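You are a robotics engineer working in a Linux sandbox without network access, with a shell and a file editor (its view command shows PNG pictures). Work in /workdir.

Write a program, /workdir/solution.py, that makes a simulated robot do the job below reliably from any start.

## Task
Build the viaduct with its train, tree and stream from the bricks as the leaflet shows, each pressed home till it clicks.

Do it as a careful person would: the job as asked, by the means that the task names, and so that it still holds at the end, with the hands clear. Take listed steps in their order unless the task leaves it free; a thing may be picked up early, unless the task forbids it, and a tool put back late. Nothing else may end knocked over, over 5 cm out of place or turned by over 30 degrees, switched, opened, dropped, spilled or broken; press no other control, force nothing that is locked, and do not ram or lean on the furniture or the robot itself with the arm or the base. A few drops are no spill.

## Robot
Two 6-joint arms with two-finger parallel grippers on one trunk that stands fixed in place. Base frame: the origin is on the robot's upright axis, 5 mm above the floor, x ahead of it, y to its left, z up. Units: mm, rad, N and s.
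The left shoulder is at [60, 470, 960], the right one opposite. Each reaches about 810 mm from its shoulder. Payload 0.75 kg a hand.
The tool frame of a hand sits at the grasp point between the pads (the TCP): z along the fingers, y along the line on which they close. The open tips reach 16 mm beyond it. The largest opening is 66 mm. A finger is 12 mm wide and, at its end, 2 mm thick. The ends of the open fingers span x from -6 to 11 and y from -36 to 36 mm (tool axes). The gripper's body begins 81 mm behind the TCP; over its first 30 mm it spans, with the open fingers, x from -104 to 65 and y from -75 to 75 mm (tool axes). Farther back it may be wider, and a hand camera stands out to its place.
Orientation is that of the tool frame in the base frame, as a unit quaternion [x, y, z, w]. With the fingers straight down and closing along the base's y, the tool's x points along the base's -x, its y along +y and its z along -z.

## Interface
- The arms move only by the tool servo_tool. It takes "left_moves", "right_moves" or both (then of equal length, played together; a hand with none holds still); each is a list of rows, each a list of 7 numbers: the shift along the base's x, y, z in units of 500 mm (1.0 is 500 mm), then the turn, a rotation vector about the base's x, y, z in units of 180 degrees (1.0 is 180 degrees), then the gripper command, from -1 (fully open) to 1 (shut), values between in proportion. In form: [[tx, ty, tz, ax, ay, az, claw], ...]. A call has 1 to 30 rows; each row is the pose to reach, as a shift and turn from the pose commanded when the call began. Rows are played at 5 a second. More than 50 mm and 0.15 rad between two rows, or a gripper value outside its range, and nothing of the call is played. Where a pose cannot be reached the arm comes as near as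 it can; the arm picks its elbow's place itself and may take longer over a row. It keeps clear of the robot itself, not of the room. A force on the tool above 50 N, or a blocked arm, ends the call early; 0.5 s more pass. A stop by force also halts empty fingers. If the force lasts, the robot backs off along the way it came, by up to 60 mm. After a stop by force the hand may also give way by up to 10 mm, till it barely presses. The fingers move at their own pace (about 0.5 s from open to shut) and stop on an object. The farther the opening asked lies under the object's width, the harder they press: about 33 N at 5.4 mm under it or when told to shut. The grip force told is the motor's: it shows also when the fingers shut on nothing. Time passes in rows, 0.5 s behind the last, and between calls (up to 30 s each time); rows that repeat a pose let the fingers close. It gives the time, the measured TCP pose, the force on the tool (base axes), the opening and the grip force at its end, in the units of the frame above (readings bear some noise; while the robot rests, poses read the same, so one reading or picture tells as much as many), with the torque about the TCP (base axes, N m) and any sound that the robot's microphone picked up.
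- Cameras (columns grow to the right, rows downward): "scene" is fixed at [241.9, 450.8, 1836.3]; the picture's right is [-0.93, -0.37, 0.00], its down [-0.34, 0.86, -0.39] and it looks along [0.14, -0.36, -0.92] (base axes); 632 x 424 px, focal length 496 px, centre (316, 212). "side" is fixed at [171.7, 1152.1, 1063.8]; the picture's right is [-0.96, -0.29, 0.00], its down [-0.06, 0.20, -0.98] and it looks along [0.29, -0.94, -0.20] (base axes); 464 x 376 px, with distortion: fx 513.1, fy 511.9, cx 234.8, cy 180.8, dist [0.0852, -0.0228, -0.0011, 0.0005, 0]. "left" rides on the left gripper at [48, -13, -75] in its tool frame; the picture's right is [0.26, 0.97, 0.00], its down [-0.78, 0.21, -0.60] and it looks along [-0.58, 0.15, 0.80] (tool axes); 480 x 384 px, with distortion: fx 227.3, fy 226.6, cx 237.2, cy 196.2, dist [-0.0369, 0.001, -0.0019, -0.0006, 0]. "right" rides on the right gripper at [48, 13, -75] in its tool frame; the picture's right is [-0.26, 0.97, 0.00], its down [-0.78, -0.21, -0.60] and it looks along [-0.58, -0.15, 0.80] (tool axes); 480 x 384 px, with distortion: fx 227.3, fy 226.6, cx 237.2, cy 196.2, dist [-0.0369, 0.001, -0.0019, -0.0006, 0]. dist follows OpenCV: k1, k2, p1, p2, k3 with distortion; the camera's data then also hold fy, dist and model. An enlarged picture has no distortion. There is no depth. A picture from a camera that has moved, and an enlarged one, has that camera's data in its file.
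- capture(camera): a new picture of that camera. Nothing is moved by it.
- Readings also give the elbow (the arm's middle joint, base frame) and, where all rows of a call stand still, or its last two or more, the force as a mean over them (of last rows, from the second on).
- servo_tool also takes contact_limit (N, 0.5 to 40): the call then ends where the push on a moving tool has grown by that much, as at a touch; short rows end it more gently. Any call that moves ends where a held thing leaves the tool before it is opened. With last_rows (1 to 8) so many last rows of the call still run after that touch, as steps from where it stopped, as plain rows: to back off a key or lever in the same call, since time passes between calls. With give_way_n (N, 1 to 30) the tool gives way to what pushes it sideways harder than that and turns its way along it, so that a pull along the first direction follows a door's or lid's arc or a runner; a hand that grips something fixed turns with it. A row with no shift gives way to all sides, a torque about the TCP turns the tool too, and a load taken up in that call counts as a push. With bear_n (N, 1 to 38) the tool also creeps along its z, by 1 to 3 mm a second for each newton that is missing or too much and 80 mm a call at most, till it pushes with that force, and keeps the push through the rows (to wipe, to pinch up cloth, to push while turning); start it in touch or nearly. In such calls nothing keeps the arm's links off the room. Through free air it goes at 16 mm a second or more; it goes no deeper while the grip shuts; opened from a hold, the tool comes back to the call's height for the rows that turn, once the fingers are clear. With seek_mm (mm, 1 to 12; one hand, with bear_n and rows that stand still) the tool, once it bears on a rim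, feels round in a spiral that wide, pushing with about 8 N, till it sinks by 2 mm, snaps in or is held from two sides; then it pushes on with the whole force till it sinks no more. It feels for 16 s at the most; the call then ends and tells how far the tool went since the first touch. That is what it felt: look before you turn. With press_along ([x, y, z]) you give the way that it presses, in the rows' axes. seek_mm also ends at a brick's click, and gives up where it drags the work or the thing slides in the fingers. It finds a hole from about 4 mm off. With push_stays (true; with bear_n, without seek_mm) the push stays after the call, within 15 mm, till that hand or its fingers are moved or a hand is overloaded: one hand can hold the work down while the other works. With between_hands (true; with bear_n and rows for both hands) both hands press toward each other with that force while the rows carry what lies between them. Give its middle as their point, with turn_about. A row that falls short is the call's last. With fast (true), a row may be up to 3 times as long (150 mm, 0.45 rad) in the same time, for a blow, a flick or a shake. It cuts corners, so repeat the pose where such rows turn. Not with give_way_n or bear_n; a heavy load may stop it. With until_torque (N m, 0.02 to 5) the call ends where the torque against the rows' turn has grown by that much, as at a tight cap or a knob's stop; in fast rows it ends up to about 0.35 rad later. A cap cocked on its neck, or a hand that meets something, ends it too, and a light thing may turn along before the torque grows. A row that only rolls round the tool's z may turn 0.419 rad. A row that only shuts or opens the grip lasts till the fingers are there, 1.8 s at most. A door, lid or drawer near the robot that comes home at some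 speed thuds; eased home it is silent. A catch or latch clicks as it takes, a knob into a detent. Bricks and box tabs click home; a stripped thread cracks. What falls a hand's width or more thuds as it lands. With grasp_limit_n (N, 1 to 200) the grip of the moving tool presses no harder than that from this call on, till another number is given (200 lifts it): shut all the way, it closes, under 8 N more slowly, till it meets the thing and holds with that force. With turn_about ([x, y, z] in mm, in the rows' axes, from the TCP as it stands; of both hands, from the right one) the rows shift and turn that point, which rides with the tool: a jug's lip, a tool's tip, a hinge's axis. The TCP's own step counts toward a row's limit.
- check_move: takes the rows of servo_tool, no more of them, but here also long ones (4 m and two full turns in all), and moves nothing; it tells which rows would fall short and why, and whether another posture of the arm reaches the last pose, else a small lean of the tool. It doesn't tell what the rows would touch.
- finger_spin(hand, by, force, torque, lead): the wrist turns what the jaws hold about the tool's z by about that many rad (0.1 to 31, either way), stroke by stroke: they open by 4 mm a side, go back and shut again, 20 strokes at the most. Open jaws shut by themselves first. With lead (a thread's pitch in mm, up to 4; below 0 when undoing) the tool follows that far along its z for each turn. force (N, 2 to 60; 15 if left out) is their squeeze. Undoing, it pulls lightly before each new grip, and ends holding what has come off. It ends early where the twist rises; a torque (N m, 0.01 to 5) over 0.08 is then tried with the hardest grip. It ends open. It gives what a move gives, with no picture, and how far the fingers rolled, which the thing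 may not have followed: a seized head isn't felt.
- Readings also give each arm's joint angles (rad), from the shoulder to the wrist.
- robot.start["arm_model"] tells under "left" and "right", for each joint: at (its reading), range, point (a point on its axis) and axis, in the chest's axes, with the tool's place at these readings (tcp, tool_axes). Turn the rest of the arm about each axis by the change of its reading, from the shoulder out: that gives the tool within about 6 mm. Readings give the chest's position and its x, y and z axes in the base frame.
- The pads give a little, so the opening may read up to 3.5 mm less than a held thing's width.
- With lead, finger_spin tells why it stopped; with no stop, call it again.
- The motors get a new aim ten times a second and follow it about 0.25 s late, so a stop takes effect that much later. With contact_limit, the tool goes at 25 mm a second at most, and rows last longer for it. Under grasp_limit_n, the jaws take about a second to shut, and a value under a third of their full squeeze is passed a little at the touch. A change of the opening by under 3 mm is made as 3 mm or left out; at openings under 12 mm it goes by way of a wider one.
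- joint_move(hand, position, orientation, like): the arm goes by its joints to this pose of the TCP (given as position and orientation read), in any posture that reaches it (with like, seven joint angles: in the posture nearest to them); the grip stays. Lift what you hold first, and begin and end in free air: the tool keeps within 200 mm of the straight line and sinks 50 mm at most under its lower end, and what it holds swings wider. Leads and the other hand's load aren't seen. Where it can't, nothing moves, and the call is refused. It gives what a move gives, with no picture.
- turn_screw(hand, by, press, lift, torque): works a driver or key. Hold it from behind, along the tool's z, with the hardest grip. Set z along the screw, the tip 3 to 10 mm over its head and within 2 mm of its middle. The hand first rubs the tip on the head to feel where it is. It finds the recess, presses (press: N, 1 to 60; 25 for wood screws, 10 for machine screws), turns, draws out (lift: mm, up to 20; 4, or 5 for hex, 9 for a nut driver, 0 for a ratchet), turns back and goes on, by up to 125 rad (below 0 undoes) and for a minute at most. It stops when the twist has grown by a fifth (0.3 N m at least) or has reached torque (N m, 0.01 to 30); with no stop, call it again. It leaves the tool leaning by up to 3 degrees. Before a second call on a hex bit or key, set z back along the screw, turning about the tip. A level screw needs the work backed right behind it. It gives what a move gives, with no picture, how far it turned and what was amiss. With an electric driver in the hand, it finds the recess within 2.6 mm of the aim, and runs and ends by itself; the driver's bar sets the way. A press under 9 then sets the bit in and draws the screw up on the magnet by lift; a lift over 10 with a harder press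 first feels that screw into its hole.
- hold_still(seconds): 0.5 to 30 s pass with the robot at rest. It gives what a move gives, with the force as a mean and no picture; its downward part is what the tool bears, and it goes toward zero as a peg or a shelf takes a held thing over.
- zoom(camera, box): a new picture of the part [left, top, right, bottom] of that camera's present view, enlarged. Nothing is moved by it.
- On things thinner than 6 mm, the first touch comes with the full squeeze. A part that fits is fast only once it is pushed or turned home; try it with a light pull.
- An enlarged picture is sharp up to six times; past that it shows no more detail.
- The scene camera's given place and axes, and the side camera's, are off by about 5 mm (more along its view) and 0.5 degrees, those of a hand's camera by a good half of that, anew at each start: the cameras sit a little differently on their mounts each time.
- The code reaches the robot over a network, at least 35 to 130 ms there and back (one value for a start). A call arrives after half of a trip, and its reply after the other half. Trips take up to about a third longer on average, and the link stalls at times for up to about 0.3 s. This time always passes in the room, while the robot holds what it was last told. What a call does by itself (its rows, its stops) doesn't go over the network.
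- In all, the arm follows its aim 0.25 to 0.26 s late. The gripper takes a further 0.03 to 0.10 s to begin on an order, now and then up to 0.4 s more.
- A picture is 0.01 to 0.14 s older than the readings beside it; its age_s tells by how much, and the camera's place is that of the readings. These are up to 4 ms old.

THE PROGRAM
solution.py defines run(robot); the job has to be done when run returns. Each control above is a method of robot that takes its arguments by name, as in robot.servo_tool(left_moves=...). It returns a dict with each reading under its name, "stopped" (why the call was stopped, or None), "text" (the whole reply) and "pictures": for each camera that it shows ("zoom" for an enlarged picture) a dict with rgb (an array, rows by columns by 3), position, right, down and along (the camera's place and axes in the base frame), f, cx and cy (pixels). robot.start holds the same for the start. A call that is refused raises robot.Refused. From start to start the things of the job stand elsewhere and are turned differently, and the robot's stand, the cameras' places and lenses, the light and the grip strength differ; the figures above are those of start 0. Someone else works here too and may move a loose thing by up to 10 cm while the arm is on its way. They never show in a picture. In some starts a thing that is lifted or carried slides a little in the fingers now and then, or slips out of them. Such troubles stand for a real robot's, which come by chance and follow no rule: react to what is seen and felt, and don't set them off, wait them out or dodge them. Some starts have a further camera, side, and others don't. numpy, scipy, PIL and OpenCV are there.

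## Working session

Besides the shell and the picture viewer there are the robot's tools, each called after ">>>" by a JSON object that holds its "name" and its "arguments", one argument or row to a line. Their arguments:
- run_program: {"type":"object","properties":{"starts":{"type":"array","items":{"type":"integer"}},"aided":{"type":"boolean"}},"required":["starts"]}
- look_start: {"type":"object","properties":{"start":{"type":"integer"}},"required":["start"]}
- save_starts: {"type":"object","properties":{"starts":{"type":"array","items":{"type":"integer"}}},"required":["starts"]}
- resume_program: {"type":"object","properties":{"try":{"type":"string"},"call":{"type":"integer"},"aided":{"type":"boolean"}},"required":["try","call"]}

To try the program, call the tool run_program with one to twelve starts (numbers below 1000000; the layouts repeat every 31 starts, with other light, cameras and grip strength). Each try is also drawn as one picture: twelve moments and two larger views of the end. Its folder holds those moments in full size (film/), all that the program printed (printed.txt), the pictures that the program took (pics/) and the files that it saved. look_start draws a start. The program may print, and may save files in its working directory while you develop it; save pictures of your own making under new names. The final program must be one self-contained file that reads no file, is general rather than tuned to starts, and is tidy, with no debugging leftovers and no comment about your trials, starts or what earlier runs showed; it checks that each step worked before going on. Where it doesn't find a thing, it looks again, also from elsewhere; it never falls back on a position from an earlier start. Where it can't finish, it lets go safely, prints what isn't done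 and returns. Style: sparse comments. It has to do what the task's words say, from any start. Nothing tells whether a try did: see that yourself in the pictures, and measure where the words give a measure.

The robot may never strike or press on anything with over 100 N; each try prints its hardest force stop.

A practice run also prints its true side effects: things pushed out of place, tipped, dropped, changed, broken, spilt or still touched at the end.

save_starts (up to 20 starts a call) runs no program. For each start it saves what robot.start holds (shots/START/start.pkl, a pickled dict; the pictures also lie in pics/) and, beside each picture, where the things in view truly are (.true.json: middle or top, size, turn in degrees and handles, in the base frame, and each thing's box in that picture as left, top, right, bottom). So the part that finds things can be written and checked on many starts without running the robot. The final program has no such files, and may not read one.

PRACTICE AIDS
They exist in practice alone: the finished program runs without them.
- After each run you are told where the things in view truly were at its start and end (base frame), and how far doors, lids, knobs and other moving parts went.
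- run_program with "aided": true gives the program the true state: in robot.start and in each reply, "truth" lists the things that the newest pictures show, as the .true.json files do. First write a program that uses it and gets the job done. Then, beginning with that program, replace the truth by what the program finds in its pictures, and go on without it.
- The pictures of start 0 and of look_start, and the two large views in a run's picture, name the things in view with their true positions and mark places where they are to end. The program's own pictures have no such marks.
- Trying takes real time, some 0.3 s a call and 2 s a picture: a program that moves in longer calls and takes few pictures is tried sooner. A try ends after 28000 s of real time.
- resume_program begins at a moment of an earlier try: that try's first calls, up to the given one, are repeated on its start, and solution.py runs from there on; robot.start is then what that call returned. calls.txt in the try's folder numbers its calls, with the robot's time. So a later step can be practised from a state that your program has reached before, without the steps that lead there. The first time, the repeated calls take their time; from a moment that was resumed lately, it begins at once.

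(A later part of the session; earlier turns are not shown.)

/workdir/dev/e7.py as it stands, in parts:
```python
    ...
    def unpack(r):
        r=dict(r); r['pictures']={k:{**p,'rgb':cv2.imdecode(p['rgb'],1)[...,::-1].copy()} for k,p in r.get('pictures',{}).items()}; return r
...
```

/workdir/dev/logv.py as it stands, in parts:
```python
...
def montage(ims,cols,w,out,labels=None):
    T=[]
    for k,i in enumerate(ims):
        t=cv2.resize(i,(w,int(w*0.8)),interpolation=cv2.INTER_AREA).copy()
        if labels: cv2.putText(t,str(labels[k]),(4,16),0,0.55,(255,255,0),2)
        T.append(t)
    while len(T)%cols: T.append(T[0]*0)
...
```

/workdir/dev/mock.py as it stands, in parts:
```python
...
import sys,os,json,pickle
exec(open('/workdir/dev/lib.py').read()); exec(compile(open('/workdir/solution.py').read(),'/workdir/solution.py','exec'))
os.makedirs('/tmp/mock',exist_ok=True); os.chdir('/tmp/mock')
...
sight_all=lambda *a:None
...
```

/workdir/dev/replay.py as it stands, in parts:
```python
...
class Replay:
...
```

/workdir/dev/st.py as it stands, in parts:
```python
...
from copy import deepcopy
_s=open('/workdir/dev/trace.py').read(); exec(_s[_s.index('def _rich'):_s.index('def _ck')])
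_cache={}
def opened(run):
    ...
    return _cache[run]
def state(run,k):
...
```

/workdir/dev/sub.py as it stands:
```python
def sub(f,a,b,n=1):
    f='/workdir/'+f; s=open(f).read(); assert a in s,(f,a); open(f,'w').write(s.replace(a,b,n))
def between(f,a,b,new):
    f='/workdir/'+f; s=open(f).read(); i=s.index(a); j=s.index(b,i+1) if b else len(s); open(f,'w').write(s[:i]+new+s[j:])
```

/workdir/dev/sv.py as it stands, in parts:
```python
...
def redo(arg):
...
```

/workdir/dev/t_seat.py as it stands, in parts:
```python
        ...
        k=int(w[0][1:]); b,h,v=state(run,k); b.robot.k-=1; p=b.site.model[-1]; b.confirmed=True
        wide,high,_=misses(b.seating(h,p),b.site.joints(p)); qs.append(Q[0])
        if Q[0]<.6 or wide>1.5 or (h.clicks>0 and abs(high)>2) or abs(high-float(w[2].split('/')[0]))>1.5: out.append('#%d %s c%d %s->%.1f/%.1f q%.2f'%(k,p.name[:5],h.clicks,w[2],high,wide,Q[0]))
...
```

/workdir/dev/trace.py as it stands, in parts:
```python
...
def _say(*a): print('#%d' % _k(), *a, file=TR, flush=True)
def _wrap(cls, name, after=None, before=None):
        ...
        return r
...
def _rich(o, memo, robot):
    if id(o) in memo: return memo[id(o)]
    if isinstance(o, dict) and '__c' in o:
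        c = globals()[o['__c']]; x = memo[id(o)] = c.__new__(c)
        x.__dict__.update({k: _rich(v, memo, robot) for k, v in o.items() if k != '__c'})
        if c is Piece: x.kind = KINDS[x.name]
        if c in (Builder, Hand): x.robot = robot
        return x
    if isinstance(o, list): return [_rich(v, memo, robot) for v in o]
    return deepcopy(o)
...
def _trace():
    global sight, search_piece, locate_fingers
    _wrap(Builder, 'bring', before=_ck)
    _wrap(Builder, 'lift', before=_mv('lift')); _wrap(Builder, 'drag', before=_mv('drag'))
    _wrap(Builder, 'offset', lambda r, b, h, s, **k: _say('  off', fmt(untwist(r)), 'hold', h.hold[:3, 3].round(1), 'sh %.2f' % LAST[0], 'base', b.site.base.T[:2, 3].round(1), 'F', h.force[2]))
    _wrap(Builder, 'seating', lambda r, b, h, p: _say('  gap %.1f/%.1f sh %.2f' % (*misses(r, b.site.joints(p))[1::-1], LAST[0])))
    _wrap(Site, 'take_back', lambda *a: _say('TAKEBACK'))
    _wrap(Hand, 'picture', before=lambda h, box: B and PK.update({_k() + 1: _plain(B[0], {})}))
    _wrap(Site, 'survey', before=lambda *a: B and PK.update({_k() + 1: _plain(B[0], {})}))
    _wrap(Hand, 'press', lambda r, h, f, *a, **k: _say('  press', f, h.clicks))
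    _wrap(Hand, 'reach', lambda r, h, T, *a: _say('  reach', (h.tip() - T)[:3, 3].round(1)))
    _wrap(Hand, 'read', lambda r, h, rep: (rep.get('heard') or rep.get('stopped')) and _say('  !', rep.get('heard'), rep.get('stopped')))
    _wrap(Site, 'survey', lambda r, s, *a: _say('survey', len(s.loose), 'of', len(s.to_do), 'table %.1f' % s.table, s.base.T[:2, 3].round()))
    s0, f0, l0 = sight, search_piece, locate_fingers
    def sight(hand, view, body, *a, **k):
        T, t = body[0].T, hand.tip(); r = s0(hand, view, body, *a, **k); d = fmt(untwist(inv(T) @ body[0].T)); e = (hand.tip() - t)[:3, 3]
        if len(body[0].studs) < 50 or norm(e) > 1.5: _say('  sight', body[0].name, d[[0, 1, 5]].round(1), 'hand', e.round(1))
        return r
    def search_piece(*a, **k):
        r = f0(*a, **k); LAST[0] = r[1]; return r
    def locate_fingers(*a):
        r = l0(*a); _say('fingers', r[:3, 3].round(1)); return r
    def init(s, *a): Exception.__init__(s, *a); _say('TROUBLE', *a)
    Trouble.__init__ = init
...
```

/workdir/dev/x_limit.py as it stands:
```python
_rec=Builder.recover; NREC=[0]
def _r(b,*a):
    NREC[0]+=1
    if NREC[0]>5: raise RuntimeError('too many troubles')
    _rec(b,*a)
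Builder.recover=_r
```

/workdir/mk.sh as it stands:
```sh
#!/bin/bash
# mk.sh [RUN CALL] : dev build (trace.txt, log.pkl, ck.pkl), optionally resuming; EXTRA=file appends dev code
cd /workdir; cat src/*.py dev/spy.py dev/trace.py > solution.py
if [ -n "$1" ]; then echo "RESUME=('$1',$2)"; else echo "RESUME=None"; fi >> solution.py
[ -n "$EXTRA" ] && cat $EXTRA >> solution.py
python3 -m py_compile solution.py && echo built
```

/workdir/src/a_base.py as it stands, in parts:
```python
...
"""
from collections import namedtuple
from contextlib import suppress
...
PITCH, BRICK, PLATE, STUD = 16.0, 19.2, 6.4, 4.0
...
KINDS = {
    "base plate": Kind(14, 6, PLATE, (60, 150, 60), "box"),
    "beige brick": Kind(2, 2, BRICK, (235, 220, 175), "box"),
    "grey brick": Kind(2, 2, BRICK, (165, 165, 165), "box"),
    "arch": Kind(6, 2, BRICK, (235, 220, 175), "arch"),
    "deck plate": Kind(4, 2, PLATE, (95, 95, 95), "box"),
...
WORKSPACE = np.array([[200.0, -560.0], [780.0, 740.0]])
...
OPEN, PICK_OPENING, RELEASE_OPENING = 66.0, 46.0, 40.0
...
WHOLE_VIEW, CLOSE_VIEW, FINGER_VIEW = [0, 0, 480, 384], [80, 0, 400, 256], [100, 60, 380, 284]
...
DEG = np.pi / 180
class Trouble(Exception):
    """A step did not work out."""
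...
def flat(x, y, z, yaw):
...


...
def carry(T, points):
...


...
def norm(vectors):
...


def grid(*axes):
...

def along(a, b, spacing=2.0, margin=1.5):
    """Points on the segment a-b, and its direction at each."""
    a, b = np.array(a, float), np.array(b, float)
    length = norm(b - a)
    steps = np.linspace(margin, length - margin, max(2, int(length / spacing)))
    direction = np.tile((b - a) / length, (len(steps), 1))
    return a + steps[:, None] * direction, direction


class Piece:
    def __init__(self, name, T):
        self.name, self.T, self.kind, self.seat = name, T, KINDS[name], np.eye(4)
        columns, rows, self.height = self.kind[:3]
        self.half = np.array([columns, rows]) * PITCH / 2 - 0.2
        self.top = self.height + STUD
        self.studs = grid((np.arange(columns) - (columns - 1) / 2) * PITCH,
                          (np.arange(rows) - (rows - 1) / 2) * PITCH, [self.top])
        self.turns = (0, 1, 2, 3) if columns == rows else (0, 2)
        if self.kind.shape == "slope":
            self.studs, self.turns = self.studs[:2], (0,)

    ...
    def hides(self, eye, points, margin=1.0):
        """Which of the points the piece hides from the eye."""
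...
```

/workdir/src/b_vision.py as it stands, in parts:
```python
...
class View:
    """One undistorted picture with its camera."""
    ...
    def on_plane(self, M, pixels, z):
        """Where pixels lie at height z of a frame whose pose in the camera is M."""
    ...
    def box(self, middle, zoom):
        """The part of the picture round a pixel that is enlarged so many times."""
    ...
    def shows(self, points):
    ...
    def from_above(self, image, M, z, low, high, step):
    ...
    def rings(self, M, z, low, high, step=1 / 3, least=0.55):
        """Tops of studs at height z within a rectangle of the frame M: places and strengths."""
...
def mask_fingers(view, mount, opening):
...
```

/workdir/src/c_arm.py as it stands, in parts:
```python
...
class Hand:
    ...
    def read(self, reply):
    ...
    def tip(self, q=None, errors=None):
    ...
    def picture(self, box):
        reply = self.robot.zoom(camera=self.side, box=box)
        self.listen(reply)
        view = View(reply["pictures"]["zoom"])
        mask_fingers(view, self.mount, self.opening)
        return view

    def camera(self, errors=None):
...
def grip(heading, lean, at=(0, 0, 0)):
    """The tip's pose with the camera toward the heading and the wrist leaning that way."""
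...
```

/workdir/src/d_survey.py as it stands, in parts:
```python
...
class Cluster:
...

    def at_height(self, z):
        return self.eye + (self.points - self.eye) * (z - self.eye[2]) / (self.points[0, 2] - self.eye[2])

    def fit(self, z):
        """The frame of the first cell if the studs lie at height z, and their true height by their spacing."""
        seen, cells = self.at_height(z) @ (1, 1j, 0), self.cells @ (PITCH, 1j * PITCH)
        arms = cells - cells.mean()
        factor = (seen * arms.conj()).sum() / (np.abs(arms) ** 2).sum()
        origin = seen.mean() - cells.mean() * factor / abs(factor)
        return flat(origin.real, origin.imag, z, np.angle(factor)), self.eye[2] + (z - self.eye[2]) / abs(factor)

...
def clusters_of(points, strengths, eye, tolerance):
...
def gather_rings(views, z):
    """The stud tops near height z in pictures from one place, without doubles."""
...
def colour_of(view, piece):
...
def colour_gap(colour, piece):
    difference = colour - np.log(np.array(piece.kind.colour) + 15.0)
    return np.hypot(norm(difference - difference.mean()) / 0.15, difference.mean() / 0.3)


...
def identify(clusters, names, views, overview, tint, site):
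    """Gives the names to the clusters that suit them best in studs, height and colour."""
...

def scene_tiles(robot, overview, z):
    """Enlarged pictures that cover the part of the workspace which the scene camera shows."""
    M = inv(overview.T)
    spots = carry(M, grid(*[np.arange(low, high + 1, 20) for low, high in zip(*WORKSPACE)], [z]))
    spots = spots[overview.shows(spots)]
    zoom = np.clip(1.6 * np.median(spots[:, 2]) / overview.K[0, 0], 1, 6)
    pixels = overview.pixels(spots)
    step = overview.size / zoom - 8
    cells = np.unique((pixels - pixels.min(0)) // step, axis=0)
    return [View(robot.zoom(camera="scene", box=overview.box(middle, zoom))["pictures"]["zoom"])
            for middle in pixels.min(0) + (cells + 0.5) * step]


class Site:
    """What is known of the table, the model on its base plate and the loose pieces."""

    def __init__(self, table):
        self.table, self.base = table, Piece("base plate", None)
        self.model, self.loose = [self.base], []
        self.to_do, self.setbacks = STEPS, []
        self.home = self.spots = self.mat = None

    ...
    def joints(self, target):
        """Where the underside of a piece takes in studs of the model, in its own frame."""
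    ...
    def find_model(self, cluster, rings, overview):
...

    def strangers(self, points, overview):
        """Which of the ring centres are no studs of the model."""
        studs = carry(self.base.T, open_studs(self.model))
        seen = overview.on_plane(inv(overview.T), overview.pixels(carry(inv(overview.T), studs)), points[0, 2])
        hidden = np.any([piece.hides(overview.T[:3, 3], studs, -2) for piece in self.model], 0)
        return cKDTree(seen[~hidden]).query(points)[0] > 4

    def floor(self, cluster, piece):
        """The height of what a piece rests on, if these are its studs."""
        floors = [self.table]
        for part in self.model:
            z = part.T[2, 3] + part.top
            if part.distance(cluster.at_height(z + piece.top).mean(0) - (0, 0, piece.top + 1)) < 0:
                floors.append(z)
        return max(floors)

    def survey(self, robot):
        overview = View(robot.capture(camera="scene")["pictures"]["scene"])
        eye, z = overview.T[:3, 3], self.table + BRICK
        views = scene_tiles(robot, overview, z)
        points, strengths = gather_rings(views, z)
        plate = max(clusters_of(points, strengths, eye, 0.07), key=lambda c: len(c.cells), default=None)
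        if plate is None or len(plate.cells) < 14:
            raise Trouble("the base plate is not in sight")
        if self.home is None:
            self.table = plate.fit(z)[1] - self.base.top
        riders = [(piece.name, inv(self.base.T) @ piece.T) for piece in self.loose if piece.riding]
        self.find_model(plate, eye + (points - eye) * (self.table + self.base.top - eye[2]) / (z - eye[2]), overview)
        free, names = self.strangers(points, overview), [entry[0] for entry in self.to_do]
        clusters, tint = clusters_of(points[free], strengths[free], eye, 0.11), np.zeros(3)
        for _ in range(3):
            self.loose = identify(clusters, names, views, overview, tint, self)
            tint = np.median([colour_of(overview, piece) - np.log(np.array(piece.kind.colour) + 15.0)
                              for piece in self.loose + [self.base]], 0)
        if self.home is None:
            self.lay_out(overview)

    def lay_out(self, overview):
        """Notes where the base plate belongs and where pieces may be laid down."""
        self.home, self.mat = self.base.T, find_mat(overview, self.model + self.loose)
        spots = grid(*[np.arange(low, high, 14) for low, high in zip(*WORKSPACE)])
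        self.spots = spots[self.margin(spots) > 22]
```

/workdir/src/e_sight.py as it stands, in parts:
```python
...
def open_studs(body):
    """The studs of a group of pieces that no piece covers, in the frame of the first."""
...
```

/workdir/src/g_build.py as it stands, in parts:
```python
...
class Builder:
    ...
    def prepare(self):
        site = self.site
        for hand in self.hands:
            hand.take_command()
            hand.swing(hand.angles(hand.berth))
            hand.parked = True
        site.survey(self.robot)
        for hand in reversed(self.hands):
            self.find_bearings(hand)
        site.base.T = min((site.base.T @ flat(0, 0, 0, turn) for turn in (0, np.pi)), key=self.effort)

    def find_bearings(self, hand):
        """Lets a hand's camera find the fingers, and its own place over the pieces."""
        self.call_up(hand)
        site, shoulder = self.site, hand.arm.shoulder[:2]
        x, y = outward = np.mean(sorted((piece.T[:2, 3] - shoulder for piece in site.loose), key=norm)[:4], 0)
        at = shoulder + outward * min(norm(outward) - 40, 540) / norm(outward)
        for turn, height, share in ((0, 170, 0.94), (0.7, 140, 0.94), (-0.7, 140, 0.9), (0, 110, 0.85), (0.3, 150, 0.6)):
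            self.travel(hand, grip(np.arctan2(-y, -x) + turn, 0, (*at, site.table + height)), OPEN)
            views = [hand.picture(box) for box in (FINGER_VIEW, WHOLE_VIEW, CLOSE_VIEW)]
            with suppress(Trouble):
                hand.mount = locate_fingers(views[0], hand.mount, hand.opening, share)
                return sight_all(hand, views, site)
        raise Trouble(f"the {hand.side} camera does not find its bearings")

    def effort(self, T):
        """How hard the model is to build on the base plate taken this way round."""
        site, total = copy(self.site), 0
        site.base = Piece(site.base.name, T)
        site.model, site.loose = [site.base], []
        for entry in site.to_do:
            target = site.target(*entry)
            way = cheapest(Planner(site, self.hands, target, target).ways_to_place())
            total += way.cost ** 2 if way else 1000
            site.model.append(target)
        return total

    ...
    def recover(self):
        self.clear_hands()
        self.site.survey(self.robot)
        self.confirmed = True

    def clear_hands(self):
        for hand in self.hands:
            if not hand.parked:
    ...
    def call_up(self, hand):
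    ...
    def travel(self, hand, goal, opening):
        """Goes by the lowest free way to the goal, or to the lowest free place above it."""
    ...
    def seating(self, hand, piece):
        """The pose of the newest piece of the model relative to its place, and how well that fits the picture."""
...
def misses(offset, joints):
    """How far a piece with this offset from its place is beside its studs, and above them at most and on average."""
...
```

```bash
cd /workdir && cat > /tmp/e.py <<'EOF'
import sys; sys.path.insert(0,'/workdir/dev')
from sub import *
D='src/d_survey.py'; G='src/g_build.py'
sub('src/a_base.py','from collections import namedtuple','from collections import Counter, namedtuple')
between(D,'def scene_tiles','class Site','''def tiles(overview, z):
    """Parts of a picture that cover the workspace, small enough to show studs when enlarged."""
    spots = carry(inv(overview.T), grid(*[np.arange(low, high + 1, 20) for low, high in zip(*WORKSPACE)], [z]))
    spots = spots[overview.shows(spots)]
    zoom = np.clip(1.6 * np.median(spots[:, 2]) / overview.K[0, 0], 1, 6)
    pixels = overview.pixels(spots)
    step = overview.size / zoom - 8
    cells = np.unique((pixels - pixels.min(0)) // step, axis=0)
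    return [overview.box(middle, zoom) for middle in pixels.min(0) + (cells + 0.5) * step]


''')
between(D,'    def strangers(','    def floor','''    def strangers(self, points, overview):
        """Which of the ring centres belong neither to the model's studs nor to a known loose piece."""
        M, eye = inv(overview.T), overview.T[:3, 3]
        studs = carry(self.base.T, open_studs(self.model))
        studs = studs[~np.any([piece.hides(eye, studs, -2) for piece in self.model], 0)]
        strange = cKDTree(overview.on_plane(M, overview.pixels(carry(M, studs)), self.table + BRICK)).query(points)[0] > 4
        for piece in self.loose:
            strange &= ~piece.hides(eye, overview.on_plane(M, overview.pixels(carry(M, points)), self.table), 6)
        return strange

''')
between(D,'    def survey(','    def lay_out','''    def missing(self):
        wanted = Counter(entry[0] for entry in self.to_do)
        return list((wanted - Counter(piece.name for piece in self.loose)).elements())

    def find_missing(self, overview, views, points, strengths):
        known, names, free = self.loose, self.missing(), self.strangers(points, overview)
        clusters, tint = clusters_of(points[free], strengths[free], overview.T[:3, 3], 0.11), np.zeros(3)
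        for _ in range(3):
            self.loose = known + identify(clusters, names, views, overview, tint, self)
            shown = [piece for piece in self.loose + [self.base] if overview.shows((inv(overview.T) @ piece.T)[:3, 3])]
            tint = np.median([colour_of(overview, piece) - piece.colour for piece in shown] or [tint], 0)

    def survey(self, robot):
        """Finds the model and the loose pieces afresh with the scene camera."""
        overview = View(robot.capture(camera="scene")["pictures"]["scene"])
        eye, z = overview.T[:3, 3], self.table + BRICK
        views = [View(robot.zoom(camera="scene", box=box)["pictures"]["zoom"]) for box in tiles(overview, z)]
        points, strengths = gather_rings(views, z)
        plate = max(clusters_of(points, strengths, eye, 0.07), key=lambda c: len(c.cells), default=None)
        if plate is None or len(plate.cells) < 14:
            raise Trouble("the base plate is not in sight")
        if self.home is None:
            self.table = plate.fit(z)[1] - self.base.top
        self.find_model(plate, toward(eye, points, self.table + self.base.top), overview)
        self.loose = []
        self.find_missing(overview, views, points, strengths)
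        if self.home is None:
            self.lay_out(overview)

''')
between(D,'    def strangers(','    def floor','''    def strangers(self, points, eye):
        """Which of the ring centres belong neither to the model's studs nor to a known loose piece."""
        studs, on_table = carry(self.base.T, open_studs(self.model)), toward(eye, points, self.table)
        studs = studs[~np.any([piece.hides(eye, studs, -2) for piece in self.model], 0)]
        strange = cKDTree(toward(eye, studs, self.table)).query(on_table)[0] > 4
        for piece in self.loose:
            strange &= ~piece.hides(eye, on_table, 6)
        return strange

''')
sub(D,'''        known, names, free = self.loose, self.missing(), self.strangers(points, overview)
        clusters, tint = clusters_of(points[free], strengths[free], overview.T[:3, 3], 0.11), np.zeros(3)
''','''        known, names, eye = self.loose, self.missing(), overview.T[:3, 3]
        free = self.strangers(points, eye)
        clusters, tint = clusters_of(points[free], strengths[free], eye, 0.11), np.zeros(3)
''')
between(D,'    def at_height','    def fit','')
s=open(D).read().replace('self.at_height(','toward(self.eye, self.points, ').replace('cluster.at_height(','toward(cluster.eye, cluster.points, ').replace('colour - np.log(np.array(piece.kind.colour) + 15.0)','colour - piece.colour'); open(D,'w').write(s)
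sub('src/a_base.py','def along(a, b','''def toward(eye, points, z):
    """Where the lines of sight through the points are at height z."""
    return eye + (points - eye) * (z - eye[2]) / (points[:, 2:] - eye[2])


def along(a, b''')
sub('src/a_base.py','        self.top = self.height + STUD\n','        self.top, self.colour = self.height + STUD, np.log(np.array(self.kind.colour) + 15.0)\n')
between(G,'    def find_bearings','    def effort','''    def look_at(self, hand, spot, turn=0.0, height=170):
        self.call_up(hand)
        x, y = outward = spot - hand.arm.shoulder[:2]
        at = hand.arm.shoulder[:2] + outward * min(norm(outward) - 40, 540) / norm(outward)
        self.travel(hand, grip(np.arctan2(-y, -x) + turn, 0, (*at, self.site.table + height)), OPEN)

    def find_bearings(self, hand):
        """Lets a hand's camera find the fingers, and its own place over the pieces."""
        places = sorted((piece.T[:2, 3] for piece in self.site.loose), key=lambda at: norm(at - hand.arm.shoulder[:2]))
        for turn, height, share in ((0, 170, 0.94), (0.7, 140, 0.94), (-0.7, 140, 0.9), (0, 110, 0.85), (0.3, 150, 0.6)):
            self.look_at(hand, np.mean(places[:4], 0), turn, height)
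            views = [hand.picture(box) for box in (FINGER_VIEW, WHOLE_VIEW, CLOSE_VIEW)]
            with suppress(Trouble):
                hand.mount = locate_fingers(views[0], hand.mount, hand.opening, share)
                return sight_all(hand, views, self.site)
        raise Trouble(f"the {hand.side} camera does not find its bearings")

    def search(self):
        """Looks over the mat with the hands' cameras for pieces that the scene camera has not found."""
        site = self.site
        thirds = np.array_split(site.spots[site.spots[:, 1].argsort()], 3)
        for part in (part for third in thirds for part in np.array_split(third[third[:, 0].argsort()], 2)):
            if not site.missing():
                return
            hand = min(self.hands, key=lambda each: norm(part.mean(0) - each.arm.shoulder[:2]))
            self.look_at(hand, part.mean(0))
            overview = hand.picture(WHOLE_VIEW)
            views = [hand.picture(box) for box in tiles(overview, site.table + BRICK)]
            site.find_missing(overview, views, *gather_rings(views, site.table + BRICK))

''')
sub(G,'''            self.find_bearings(hand)
''','''            self.find_bearings(hand)
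        self.search()
''')
sub(G,'''        self.confirmed = True

    def clear''','''        self.confirmed = True
        self.search()

    def clear''')
sub('src/c_arm.py','''        mask_fingers(view, self.mount, self.opening)
        return view''','''        view.T = self.camera()
        mask_fingers(view, self.mount, self.opening)
        return view''')
sub('dev/trace.py',"misses(r, b.site.joints(p))","misses(r[0], b.site.joints(p))")
sub('dev/trace.py',"if c is Piece: x.kind = KINDS[x.name]","if c is Piece: x.kind = KINDS[x.name]; x.colour = Piece(x.name, None).colour")
sub('dev/trace.py',"    s0, f0, l0 =","    _wrap(Site, 'find_missing', lambda r, s, *a: s.missing() and _say('missing', s.missing()))\n    s0, f0, l0 =")
sub('dev/t_seat.py',"b.seating(h,p),","b.seating(h,p)[0],")
EOF
python3 /tmp/e.py; cat dev/t_survey.py | head -40; cat dev/mock.py dev/replay.py dev/lib.py; nproc
```

```text
exec(open('/workdir/dev/lib.py').read())
from replay import *
import time
for run in sys.argv[1:]:
    L=load(run); k=[i for i,e in enumerate(L) if e[0]=='capture'][0]; r=Replay(L); r.k=k-1
    s=Site(760-BRICK); t=time.time(); s.survey(r); s.lay_out(); T=true_pieces(things(int(run.split('start')[1])%31))
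    print(run,'tiles',r.k-k,'t %.1f'%(time.time()-t),'table %.1f'%s.table,T[0].T[2,3],'found',len(s.loose),s.back)
    off=(s.base.T-T[0].T)[:2,3]; E=[]
    for t in T[1:]:
        c=[p for p in s.loose if p.name==t.name and norm((p.T-t.T)[:2,3]-off)<12]
        if not c: print('  MISSING',t.name); continue
        per=360/len(t.turns); E.append((norm((c[0].T-t.T)[:2,3]-off),((yaw_of(c[0].T)-yaw_of(t.T))/DEG+per/2)%per-per/2))
    print('  off',off,'max err',np.abs(E[:-1]).max(0),'slope',np.array(E[-1]))
    ov=View(unpack(L[k][2])['pictures']['scene']); print('  ',{p.name[:5]:tuple(int(a) for a in np.exp(colour_of(ov,p))-15) for p in s.loose+[s.base]})
    for side in ('left','right'):
        ks=[i for i,e in enumerate(L) if e[0]=='zoom' and e[1]['camera']==side]
        h=Hand(r,side); h.read(L[ks[0]-1][2]); h.mount,q=locate_fingers(View(pic(L[ks[0]])),h.mount,h.opening); o=[]
        for j in ks[1:3]:
            v=View(pic(L[j])); mask_fingers(v,h.mount,h.opening); t0=h.tip()
            try: sight_all(h,v,s.model+s.loose,s.table); o.append(fmt(untwist(inv(t0)@h.tip())).round(1))
            except Trouble as e: o.append(str(e))
        print('  ',side,round(q,2),*o)
# runs solution.py on a kinematic stand-in without vision: python3 dev/mock.py START...
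import sys,os,json,pickle
exec(open('/workdir/dev/lib.py').read()); exec(compile(open('/workdir/solution.py').read(),'/workdir/solution.py','exec'))
os.makedirs('/tmp/mock',exist_ok=True); os.chdir('/tmp/mock')
class Mock:
    class Refused(Exception): pass
    def __init__(s,n):
        s.start=start(n); s.H={k:Hand(s,k) for k in ('left','right')}; s.T={k:h.arm.tool(h.q) for k,h in s.H.items()}; s.w={k:66 for k in s.T}; s.t=s.n=0
    def reply(s):
        r={'stopped':None,'time_s':s.t,'pictures':{},'text':'','heard':'click' if 'press' in [f.name for f in traceback.extract_stack()] else None}
        for k,T in s.T.items():
            q=s.H[k].arm.angles(T); r.update({k+'_joint angles':np.insert(q,2,0),k+'_position':s.H[k].arm.tool(q)[:3,3],k+'_gripper_width':s.w[k],k+'_contact_force':[0,0,0]})
        return r
    def servo_tool(s,**kw):
        k='left' if 'left_moves' in kw else 'right'; rows=np.array(kw[k+'_moves']); assert len(rows)<=30; T0=P=s.T[k]; s.n=len(rows)
        for row in rows:
            T=pose(rot(row[3:6]*np.pi)@T0[:3,:3],T0[:3,3]+500*row[:3]); d=untwist(inv(P)@T); P=T
            assert norm(d[:3])<50 and norm(d[3:])<.15 and abs(row[6])<=1,d
            if s.H[k].arm.room(s.H[k].arm.angles(T))<=0: print('limit',k,s.H[k].arm.angles(T))
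        s.T[k]=T; s.w[k]=max(31,(1-row[6])*33); s.t+=len(rows)*.2+.7; return s.reply()
    def joint_move(s,hand,position,orientation,like): s.T[hand]=pose(Rotation.from_quat(orientation).as_matrix(),position); return s.reply()
    def hold_still(s,seconds): return s.reply()
    def zoom(s,camera,box): return {'pictures':{'zoom':s.start['pictures'][camera]}}
def survey(s,robot,*a):
    if s.base.T is None:
        T=true_pieces(things(N)); s.table=T[0].T[2,3]; s.base.T=T[0].T; s.loose=T[1:]; s.lay_out(View(robot.start['pictures']['scene'])); rng=np.random.default_rng(N)
        for name in list(KINDS)[-4:]:
            p=Piece(name,np.eye(4)); f=Planner(s,[],p,p).free_spots(); p.T=f[rng.integers(len(f))]; s.loose.append(p)
Site.survey=survey
sight=lambda hand,view,body,*a,**k: inv(hand.camera())@body[0].T
fit_piece=lambda view,M,*a,**k:(M,1.)
sight_all=lambda *a:None
locate_fingers=lambda v,m,*a:m
for N in map(int,sys.argv[1:]):
    m=Mock(N); run(m); print(N,'sim time',round(m.t)); _trace=lambda:None
import sys; sys.path.insert(0,'/workdir/dev')
from logv import *
class Done(Exception): pass
def unpack(r):
    r=dict(r); r['pictures']={k:{**p,'rgb':cv2.imdecode(p['rgb'],1)[...,::-1].copy()} for k,p in r.get('pictures',{}).items()}; return r
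class Replay:
    class Refused(Exception): pass
    def __init__(s,log,stop=None):
        s.full=log; s.start=unpack(log[0][2]); s.k=0; s.stop=stop or len(log)-1
    def __getattr__(s,name):
        def call(**kw):
            if s.k>=s.stop: raise Done()
            s.k+=1; e=s.full[s.k]
            if e[0]!=name: raise Done(f'diverged at {s.k}: {e[0]} vs {name}')
            return unpack(e[2])
        return call
import sys,pickle,json,glob; sys.path.insert(0,'/workdir/dev')
for f in sorted(glob.glob('/workdir/src/*.py')): exec(compile(open(f).read(),f,'exec'))
np.set_printoptions(suppress=True,precision=2,linewidth=200)
def start(n): return pickle.load(open(f'/workdir/shots/{n}/start.pkl','rb'))
def things(n): return json.load(open(f'/workdir/shots/{n}/pics/000_scene.true.json'))['things']
TN={'green base':'base plate','beige two-by-two':'beige brick','grey two-by-two':'grey brick','beige two-by-six':'arch','dark grey':'deck plate','black':'black brick','yellow':'yellow brick','red two-by-two brick':'red brick','red two-by-two sloped':'red slope'}
def true_pieces(tr):
    return [Piece(v,flat(*t['centre'][:2],t['foot_top_z'][0],t['yaw']*DEG)) for t in tr for k,v in TN.items() if t['name'].startswith(k)]
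def fmt(s): return np.r_[s[:3],s[3:]/DEG]
Hand.clicks=0
2
```

```bash
cd /workdir && cat > dev/t_sv.py <<'EOF'
# t_sv.py RUN.. : all logged surveys redone; prints missing names and riders
exec(open('/workdir/dev/sv.py').read().split("if sys.argv[0].endswith('sv.py')")[0])
for run in sys.argv[1:]:
    L,K0,PK=opened(run); out=[]
    for i,e in enumerate(L):
        if e[0]!='capture': continue
        try: s,_=redo(run if i+K0 not in PK else '%s:%d'%(run,i+K0))
        except Done as d: out.append('#%d %s'%(i+K0,d)); continue
        out.append('#%d'%(i+K0)+''.join(' -'+n for n in s.missing())+''.join(' R:%s@%s'%(p.name,(inv(s.base.T)@p.T)[:3,3].round()) for p in s.loose if p.T[2,3]>s.table+1))
    print(run,*out,sep=' | '); _cache.clear()
EOF
python3 dev/t_sv.py $(cd runs; ls -d 02[123]_*)
```

```text
021_start33 | #5
the base plate is not in sight
the base plate is not in sight
the base plate is not in sight
the base plate is not in sight
the base plate is not in sight
021_start48 | #5 | #470 | #483 | #496 | #509 | #522
021_start57 | #5 | #333 | #723
021_start61 | #5 | #161 | #331
022_start69 | #5
022_start70 | #5 | #31 | #522 | #691 | #708 | #725
022_start72 | #5 | #32
022_start75 | #5 | #39 | #141
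022_start77 | #5 | #207 | #322 | #347 | #375 | #400
022_start79 | #5 | #516
022_start82 | #5 | #296
022_start86 | #5
023_start67 | #5 | #233 | #478
023_start68 | #5 | #565 -brown round brick | #582 -brown round brick | #599 -brown round brick | #616 -brown round brick | #633 -brown round brick
023_start73 | #5
023_start76 | #5 -white plate | #203 -white plate | #258 -white plate | #414 -white plate | #564 -arch -white plate | #578 -arch -white plate
023_start78 | #5
023_start80 | #5
023_start81 | #5 | #249 | #321 R:arch@[-44.  26.  10.] | #339 R:arch@[-44.  26.  10.] | #381 -arch R:arch@[-37.  37.  10.] | #399 -arch R:arch@[-37.  44.  10.]
023_start83 | #5
023_start84 | #5 | #106
023_start85 | #5
023_start87 | #5
023_start89 | #5 | #342
```

```bash
cd /workdir && grep survey runs/023_start76/trace.txt; python3 dev/sv.py 023_start76 023_start68:565 && python3 -c "
import cv2; a=cv2.imread('pics/m.png'); print(a.shape); cv2.imwrite('pics/m.png',cv2.resize(a,None,fx=.8,fy=.8,interpolation=cv2.INTER_AREA))"
```

```text
#18 survey 18 of 19 table 737.6 [454. 147.]
#216 survey 15 of 16 table 737.6 [468. 161.]
#271 survey 15 of 16 table 737.6 [477. 180.]
#427 survey 14 of 15 table 737.6 [447. 226.]
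#577 survey 10 of 12 table 737.6 [449. 232.]
#591 survey 10 of 12 table 737.6 [449. 232.]
(1542, 1342, 3)
```

View /workdir/pics/m.png

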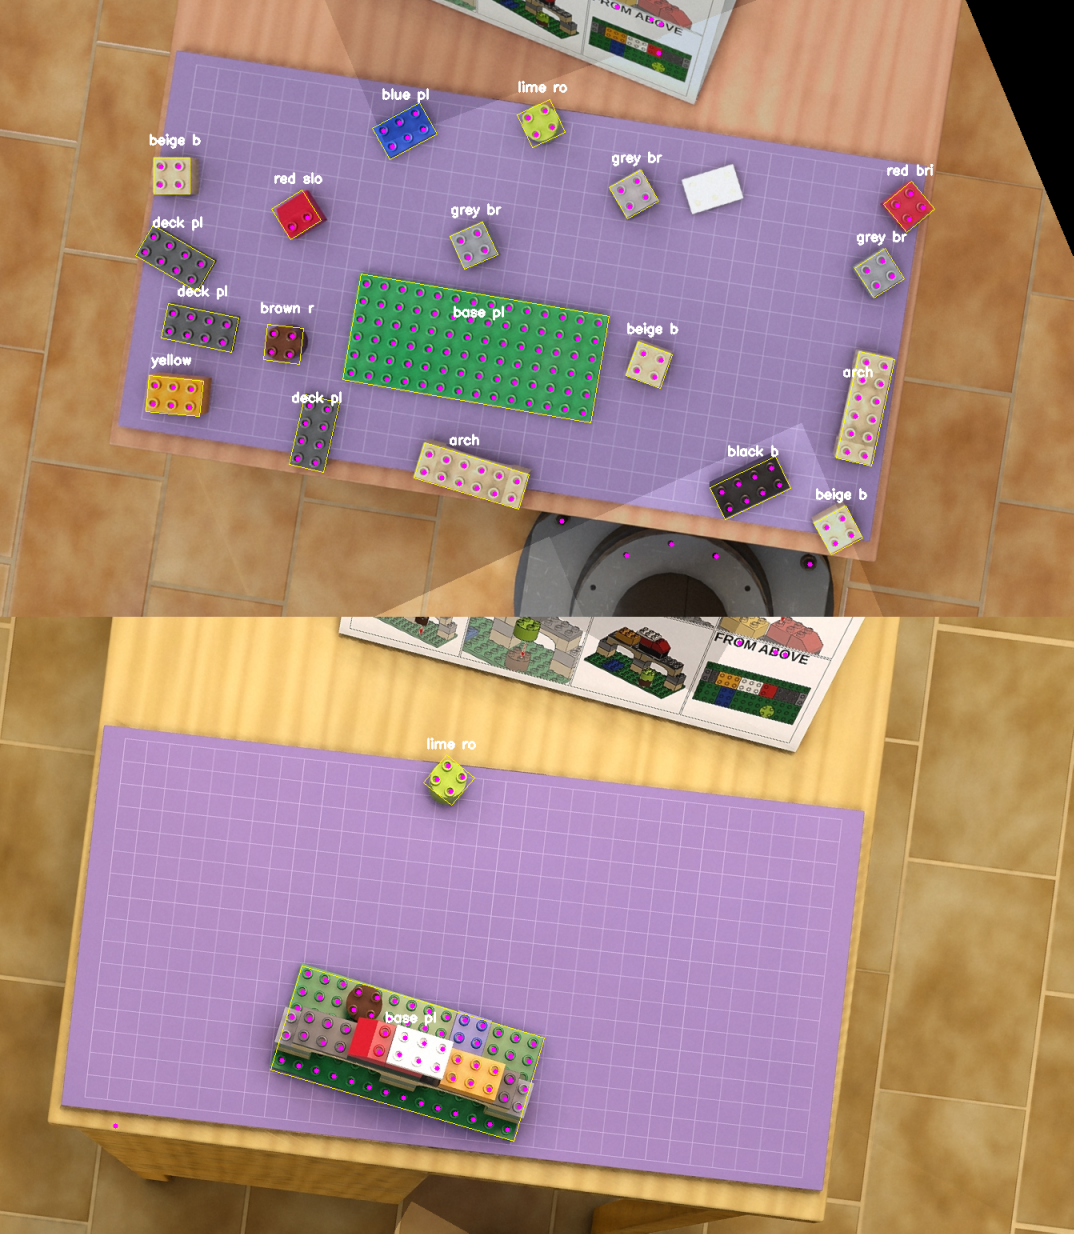

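```bash
cd /workdir; cat > dev/t_white.py <<'EOF'
exec(open('/workdir/dev/sv.py').read().split("if sys.argv[0].endswith('sv.py')")[0])
ims=[];lab=[]
for run in sys.argv[1:]:
    s,got=redo(run); w=[p for p in s.loose if p.name=='white plate']
    if not w:
        g=[p for p in s.loose if p.name=='grey brick']; w=[Piece('white plate',flat(760-190/.8*.7,560-712/.8*.7,s.table,107*DEG))]
    p=w[0]; v=min(got['views'],key=lambda v:np.abs(v.pixels((inv(v.T)@p.T)[:3,3])/v.size-.5).max()); M=inv(v.T)@p.T
    def show(v,M):
        r,st=v.rings(M,p.top,-p.half-4,p.half+4,step=.45,least=.2); im=v.from_above(v.rgb,M,p.top,-p.half-4,p.half+4,.25); ims.append(im); lab.append(run[-2:])
        c=im[40:-40,40:-40].reshape(-1,3); return '%.2f-%.2f'%tuple(np.sort(st)[::-1][:6][[-1,0]]),np.percentile(c[:,1],[2,50,98])
    out=[show(v,M)]
    for l in open(f'runs/{run}/trace.txt'):
        if 'sight white' in l:
            b,h,v=state(run,int(l.split()[0][1:])); p=[p for p in b.site.loose if p.name=='white plate'][0]; out.append(show(v,inv(h.camera())@p.T)); break
    print(run,*[a for o in out for a in o]); _cache.clear()
montage(ims,8,180,'/workdir/pics/m.png',lab)
EOF
python3 dev/t_white.py $(cd runs; ls -d 02[23]_*)
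```

```text
022_start69 1.08-1.14 [164. 229. 241.] 0.97-1.05 [ 61.5 178.  220. ]
022_start70 0.36-1.05 [119. 223. 237.] 0.91-1.01 [ 65. 167. 217.]
022_start72 1.02-1.25 [ 71. 156. 196.] 1.23-1.33 [ 91. 152. 193.]
022_start75 1.06-1.23 [ 88. 176. 221.] 1.12-1.29 [110. 201. 243.]
022_start77 1.03-1.13 [ 77. 185. 225.]
022_start79 1.02-1.12 [ 98. 188. 222.] 0.97-1.13 [ 70. 185. 225.]
022_start82 0.32-1.03 [142. 239. 255.] 0.92-1.02 [ 85. 202. 253.]
022_start86 1.07-1.24 [124. 208. 237.] 1.00-1.07 [ 61. 152. 192.]
023_start67 0.36-1.10 [ 97. 207. 230.] 0.98-1.02 [ 77. 180. 219.]
023_start68 0.88-0.98 [148. 252. 255.] 0.91-1.17 [ 84. 158. 195.]
023_start73 1.02-1.12 [ 88. 183. 219.] 1.09-1.26 [ 79. 138. 173.]
023_start76 0.23-0.52 [232. 239. 243.]
023_start78 0.62-0.77 [217. 254. 255.] 0.96-1.23 [146. 236. 255.]
023_start80 1.04-1.17 [101. 203. 241.] 0.95-1.03 [ 77. 207. 242.]
023_start81 0.96-1.04 [144. 247. 255.]
023_start83 1.01-1.16 [100. 214. 253.] 1.05-1.17 [ 66. 172. 223.]
023_start84 1.02-1.15 [ 76. 163. 195.] 0.96-1.14 [ 70. 160. 208.]
023_start85 0.96-1.00 [141. 236. 247.] 0.91-0.97 [ 84. 213. 251.]
023_start87 0.93-0.99 [155. 246. 255.] 1.22-1.32 [ 83. 163. 210.]
023_start89 0.99-1.09 [114. 224. 243.] 1.08-1.27 [ 69. 172. 215.]
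```

View /workdir/pics/m.png

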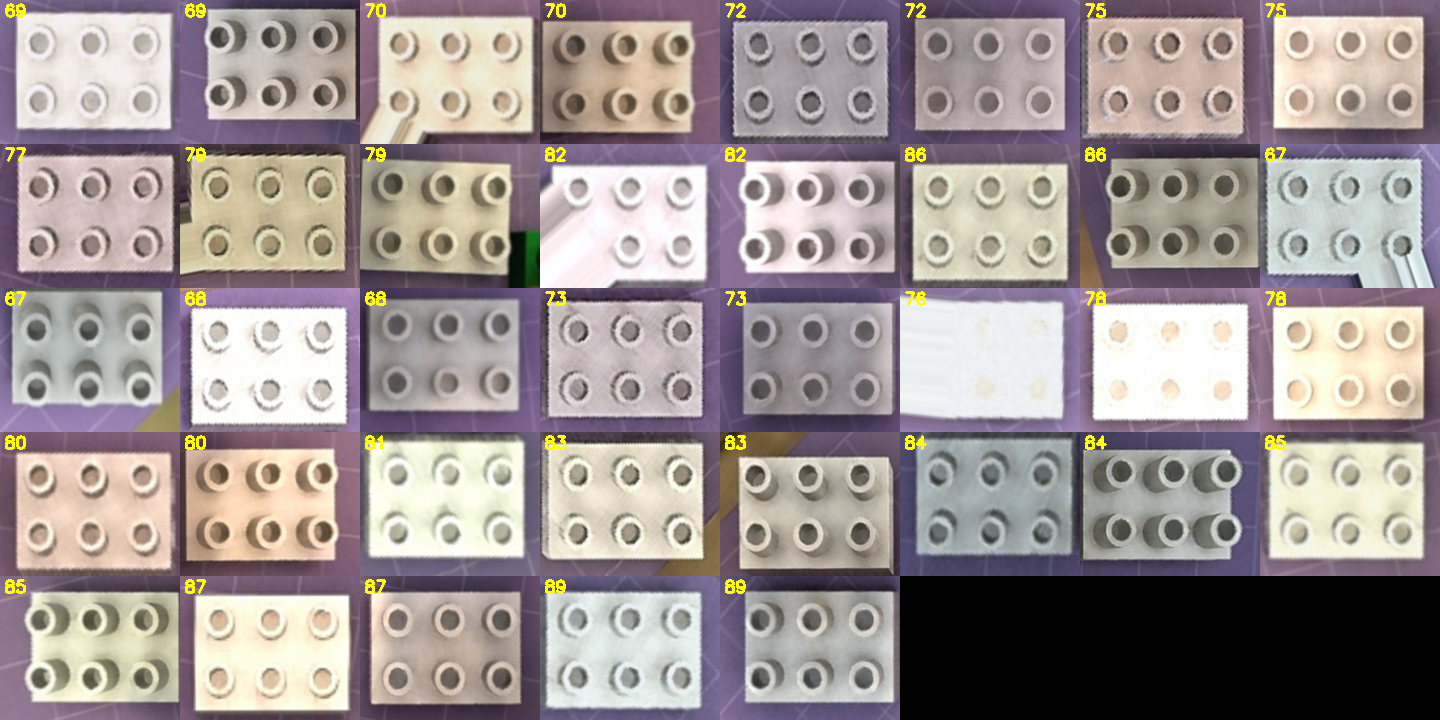

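```bash
cd /workdir && sed -i 's/NREC\[0\]>5/NREC[0]>8/' dev/x_limit.py && EXTRA=dev/x_limit.py ./mk.sh && time python3 dev/mock.py 3 7 2>&1 | tail; tail -3 /tmp/mock/trace.txt; grep -c TROUBLE /tmp/mock/trace.txt
cat > dev/t_search.py <<'EOF'
# hand-camera find_missing on the first close look of a run, with nearby pieces forgotten
exec(open('/workdir/dev/st.py').read())
for run in sys.argv[1:]:
    L,K0,PK=opened(run); r=Replay(L); b=Builder(r)
    b0=state(run,min(PK))[0]; ks=[i for i,e in enumerate(L) if e[0]=='zoom' and e[1]['box']==WHOLE_VIEW and e[1]['camera']!='scene']
    for k in ks:
        h=[h for h in b0.hands if h.side==L[k][1]['camera']][0]; h.read(unpack([e for e in L[:k] if e[0]=='servo_tool'][-1][2])); h.robot.k=k-1
        ov,v=h.picture(0),h.picture(0); s=b0.site; full=s.loose
        near=sorted(full,key=lambda p:norm((p.T-h.tip())[:2,3]))[:3]; s.loose=[p for p in full if p not in near]; n=len(s.loose)
        s.find_missing(ov,[v],*gather_rings([v],s.table+BRICK))
        print(run,h.side,len(tiles(ov,s.table+BRICK)),tiles(ov,s.table+BRICK)[0],[(p.name[:6],min([norm((p.T-q.T)[:3,3]) for q in near if q.name==p.name]+[999]).__round__(1)) for p in s.loose[n:]],'missing',s.missing()); s.loose=full
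EOF
python3 dev/t_search.py 023_start76 023_start78 023_start81
```

```text
built
3 sim time 680
7 sim time 503
#406   press 18.8 1
#409   gap 0.0/0.0 sh 1.00
#412 END real=12
0
023_start76 right 15 [0, 0, 140, 112] [('beige ', np.float64(0.2)), ('arch', np.float64(0.1)), ('black ', np.float64(0.4))] missing ['white plate']
023_start76 left 6 [0, 0, 201, 160] [('deck p', np.float64(0.5)), ('yellow', np.float64(0.6)), ('brown ', np.float64(0.4))] missing ['white plate']
023_start78 right 14 [0, 0, 145, 116] [('grey b', np.float64(0.1)), ('arch', np.float64(0.2)), ('arch', np.float64(0.7))] missing []
023_start78 left 6 [0, 0, 202, 162] [('beige ', np.float64(0.1)), ('deck p', np.float64(0.4)), ('yellow', np.float64(0.3))] missing []
023_start81 right 15 [0, 0, 137, 109] [('beige ', np.float64(0.8)), ('grey b', np.float64(0.6)), ('arch', np.float64(0.7))] missing []
023_start81 left 8 [0, 0, 171, 137] [('deck p', np.float64(0.1)), ('yellow', np.float64(0.2)), ('brown ', np.float64(0.4))] missing []
real	0m29.758s
user	0m27.773s
sys	0m1.283s
```

```bash
cd /workdir && cat > /tmp/e.py <<'EOF'
import sys; sys.path.insert(0,'/workdir/dev')
from sub import *
between('src/d_survey.py','    spots = carry(inv(overview.T), grid(','    zoom = np.clip','''    spots, eye = grid(*[np.arange(low, high + 1, 20) for low, high in zip(*WORKSPACE)], [z]), overview.T[:3, 3]
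    spots = carry(inv(overview.T), spots[norm(spots - eye) < 1.65 * (eye[2] - z)])
    spots = spots[overview.shows(spots)]
''')
EOF
python3 /tmp/e.py; python3 dev/t_search.py 023_start76 | cut -c1-50;  EXTRA=dev/x_limit.py ./mk.sh
```

```text
023_start76 right 4 [0, 0, 253, 202] [('beige ', n
023_start76 left 4 [0, 0, 255, 204] [('deck p', np
built
```

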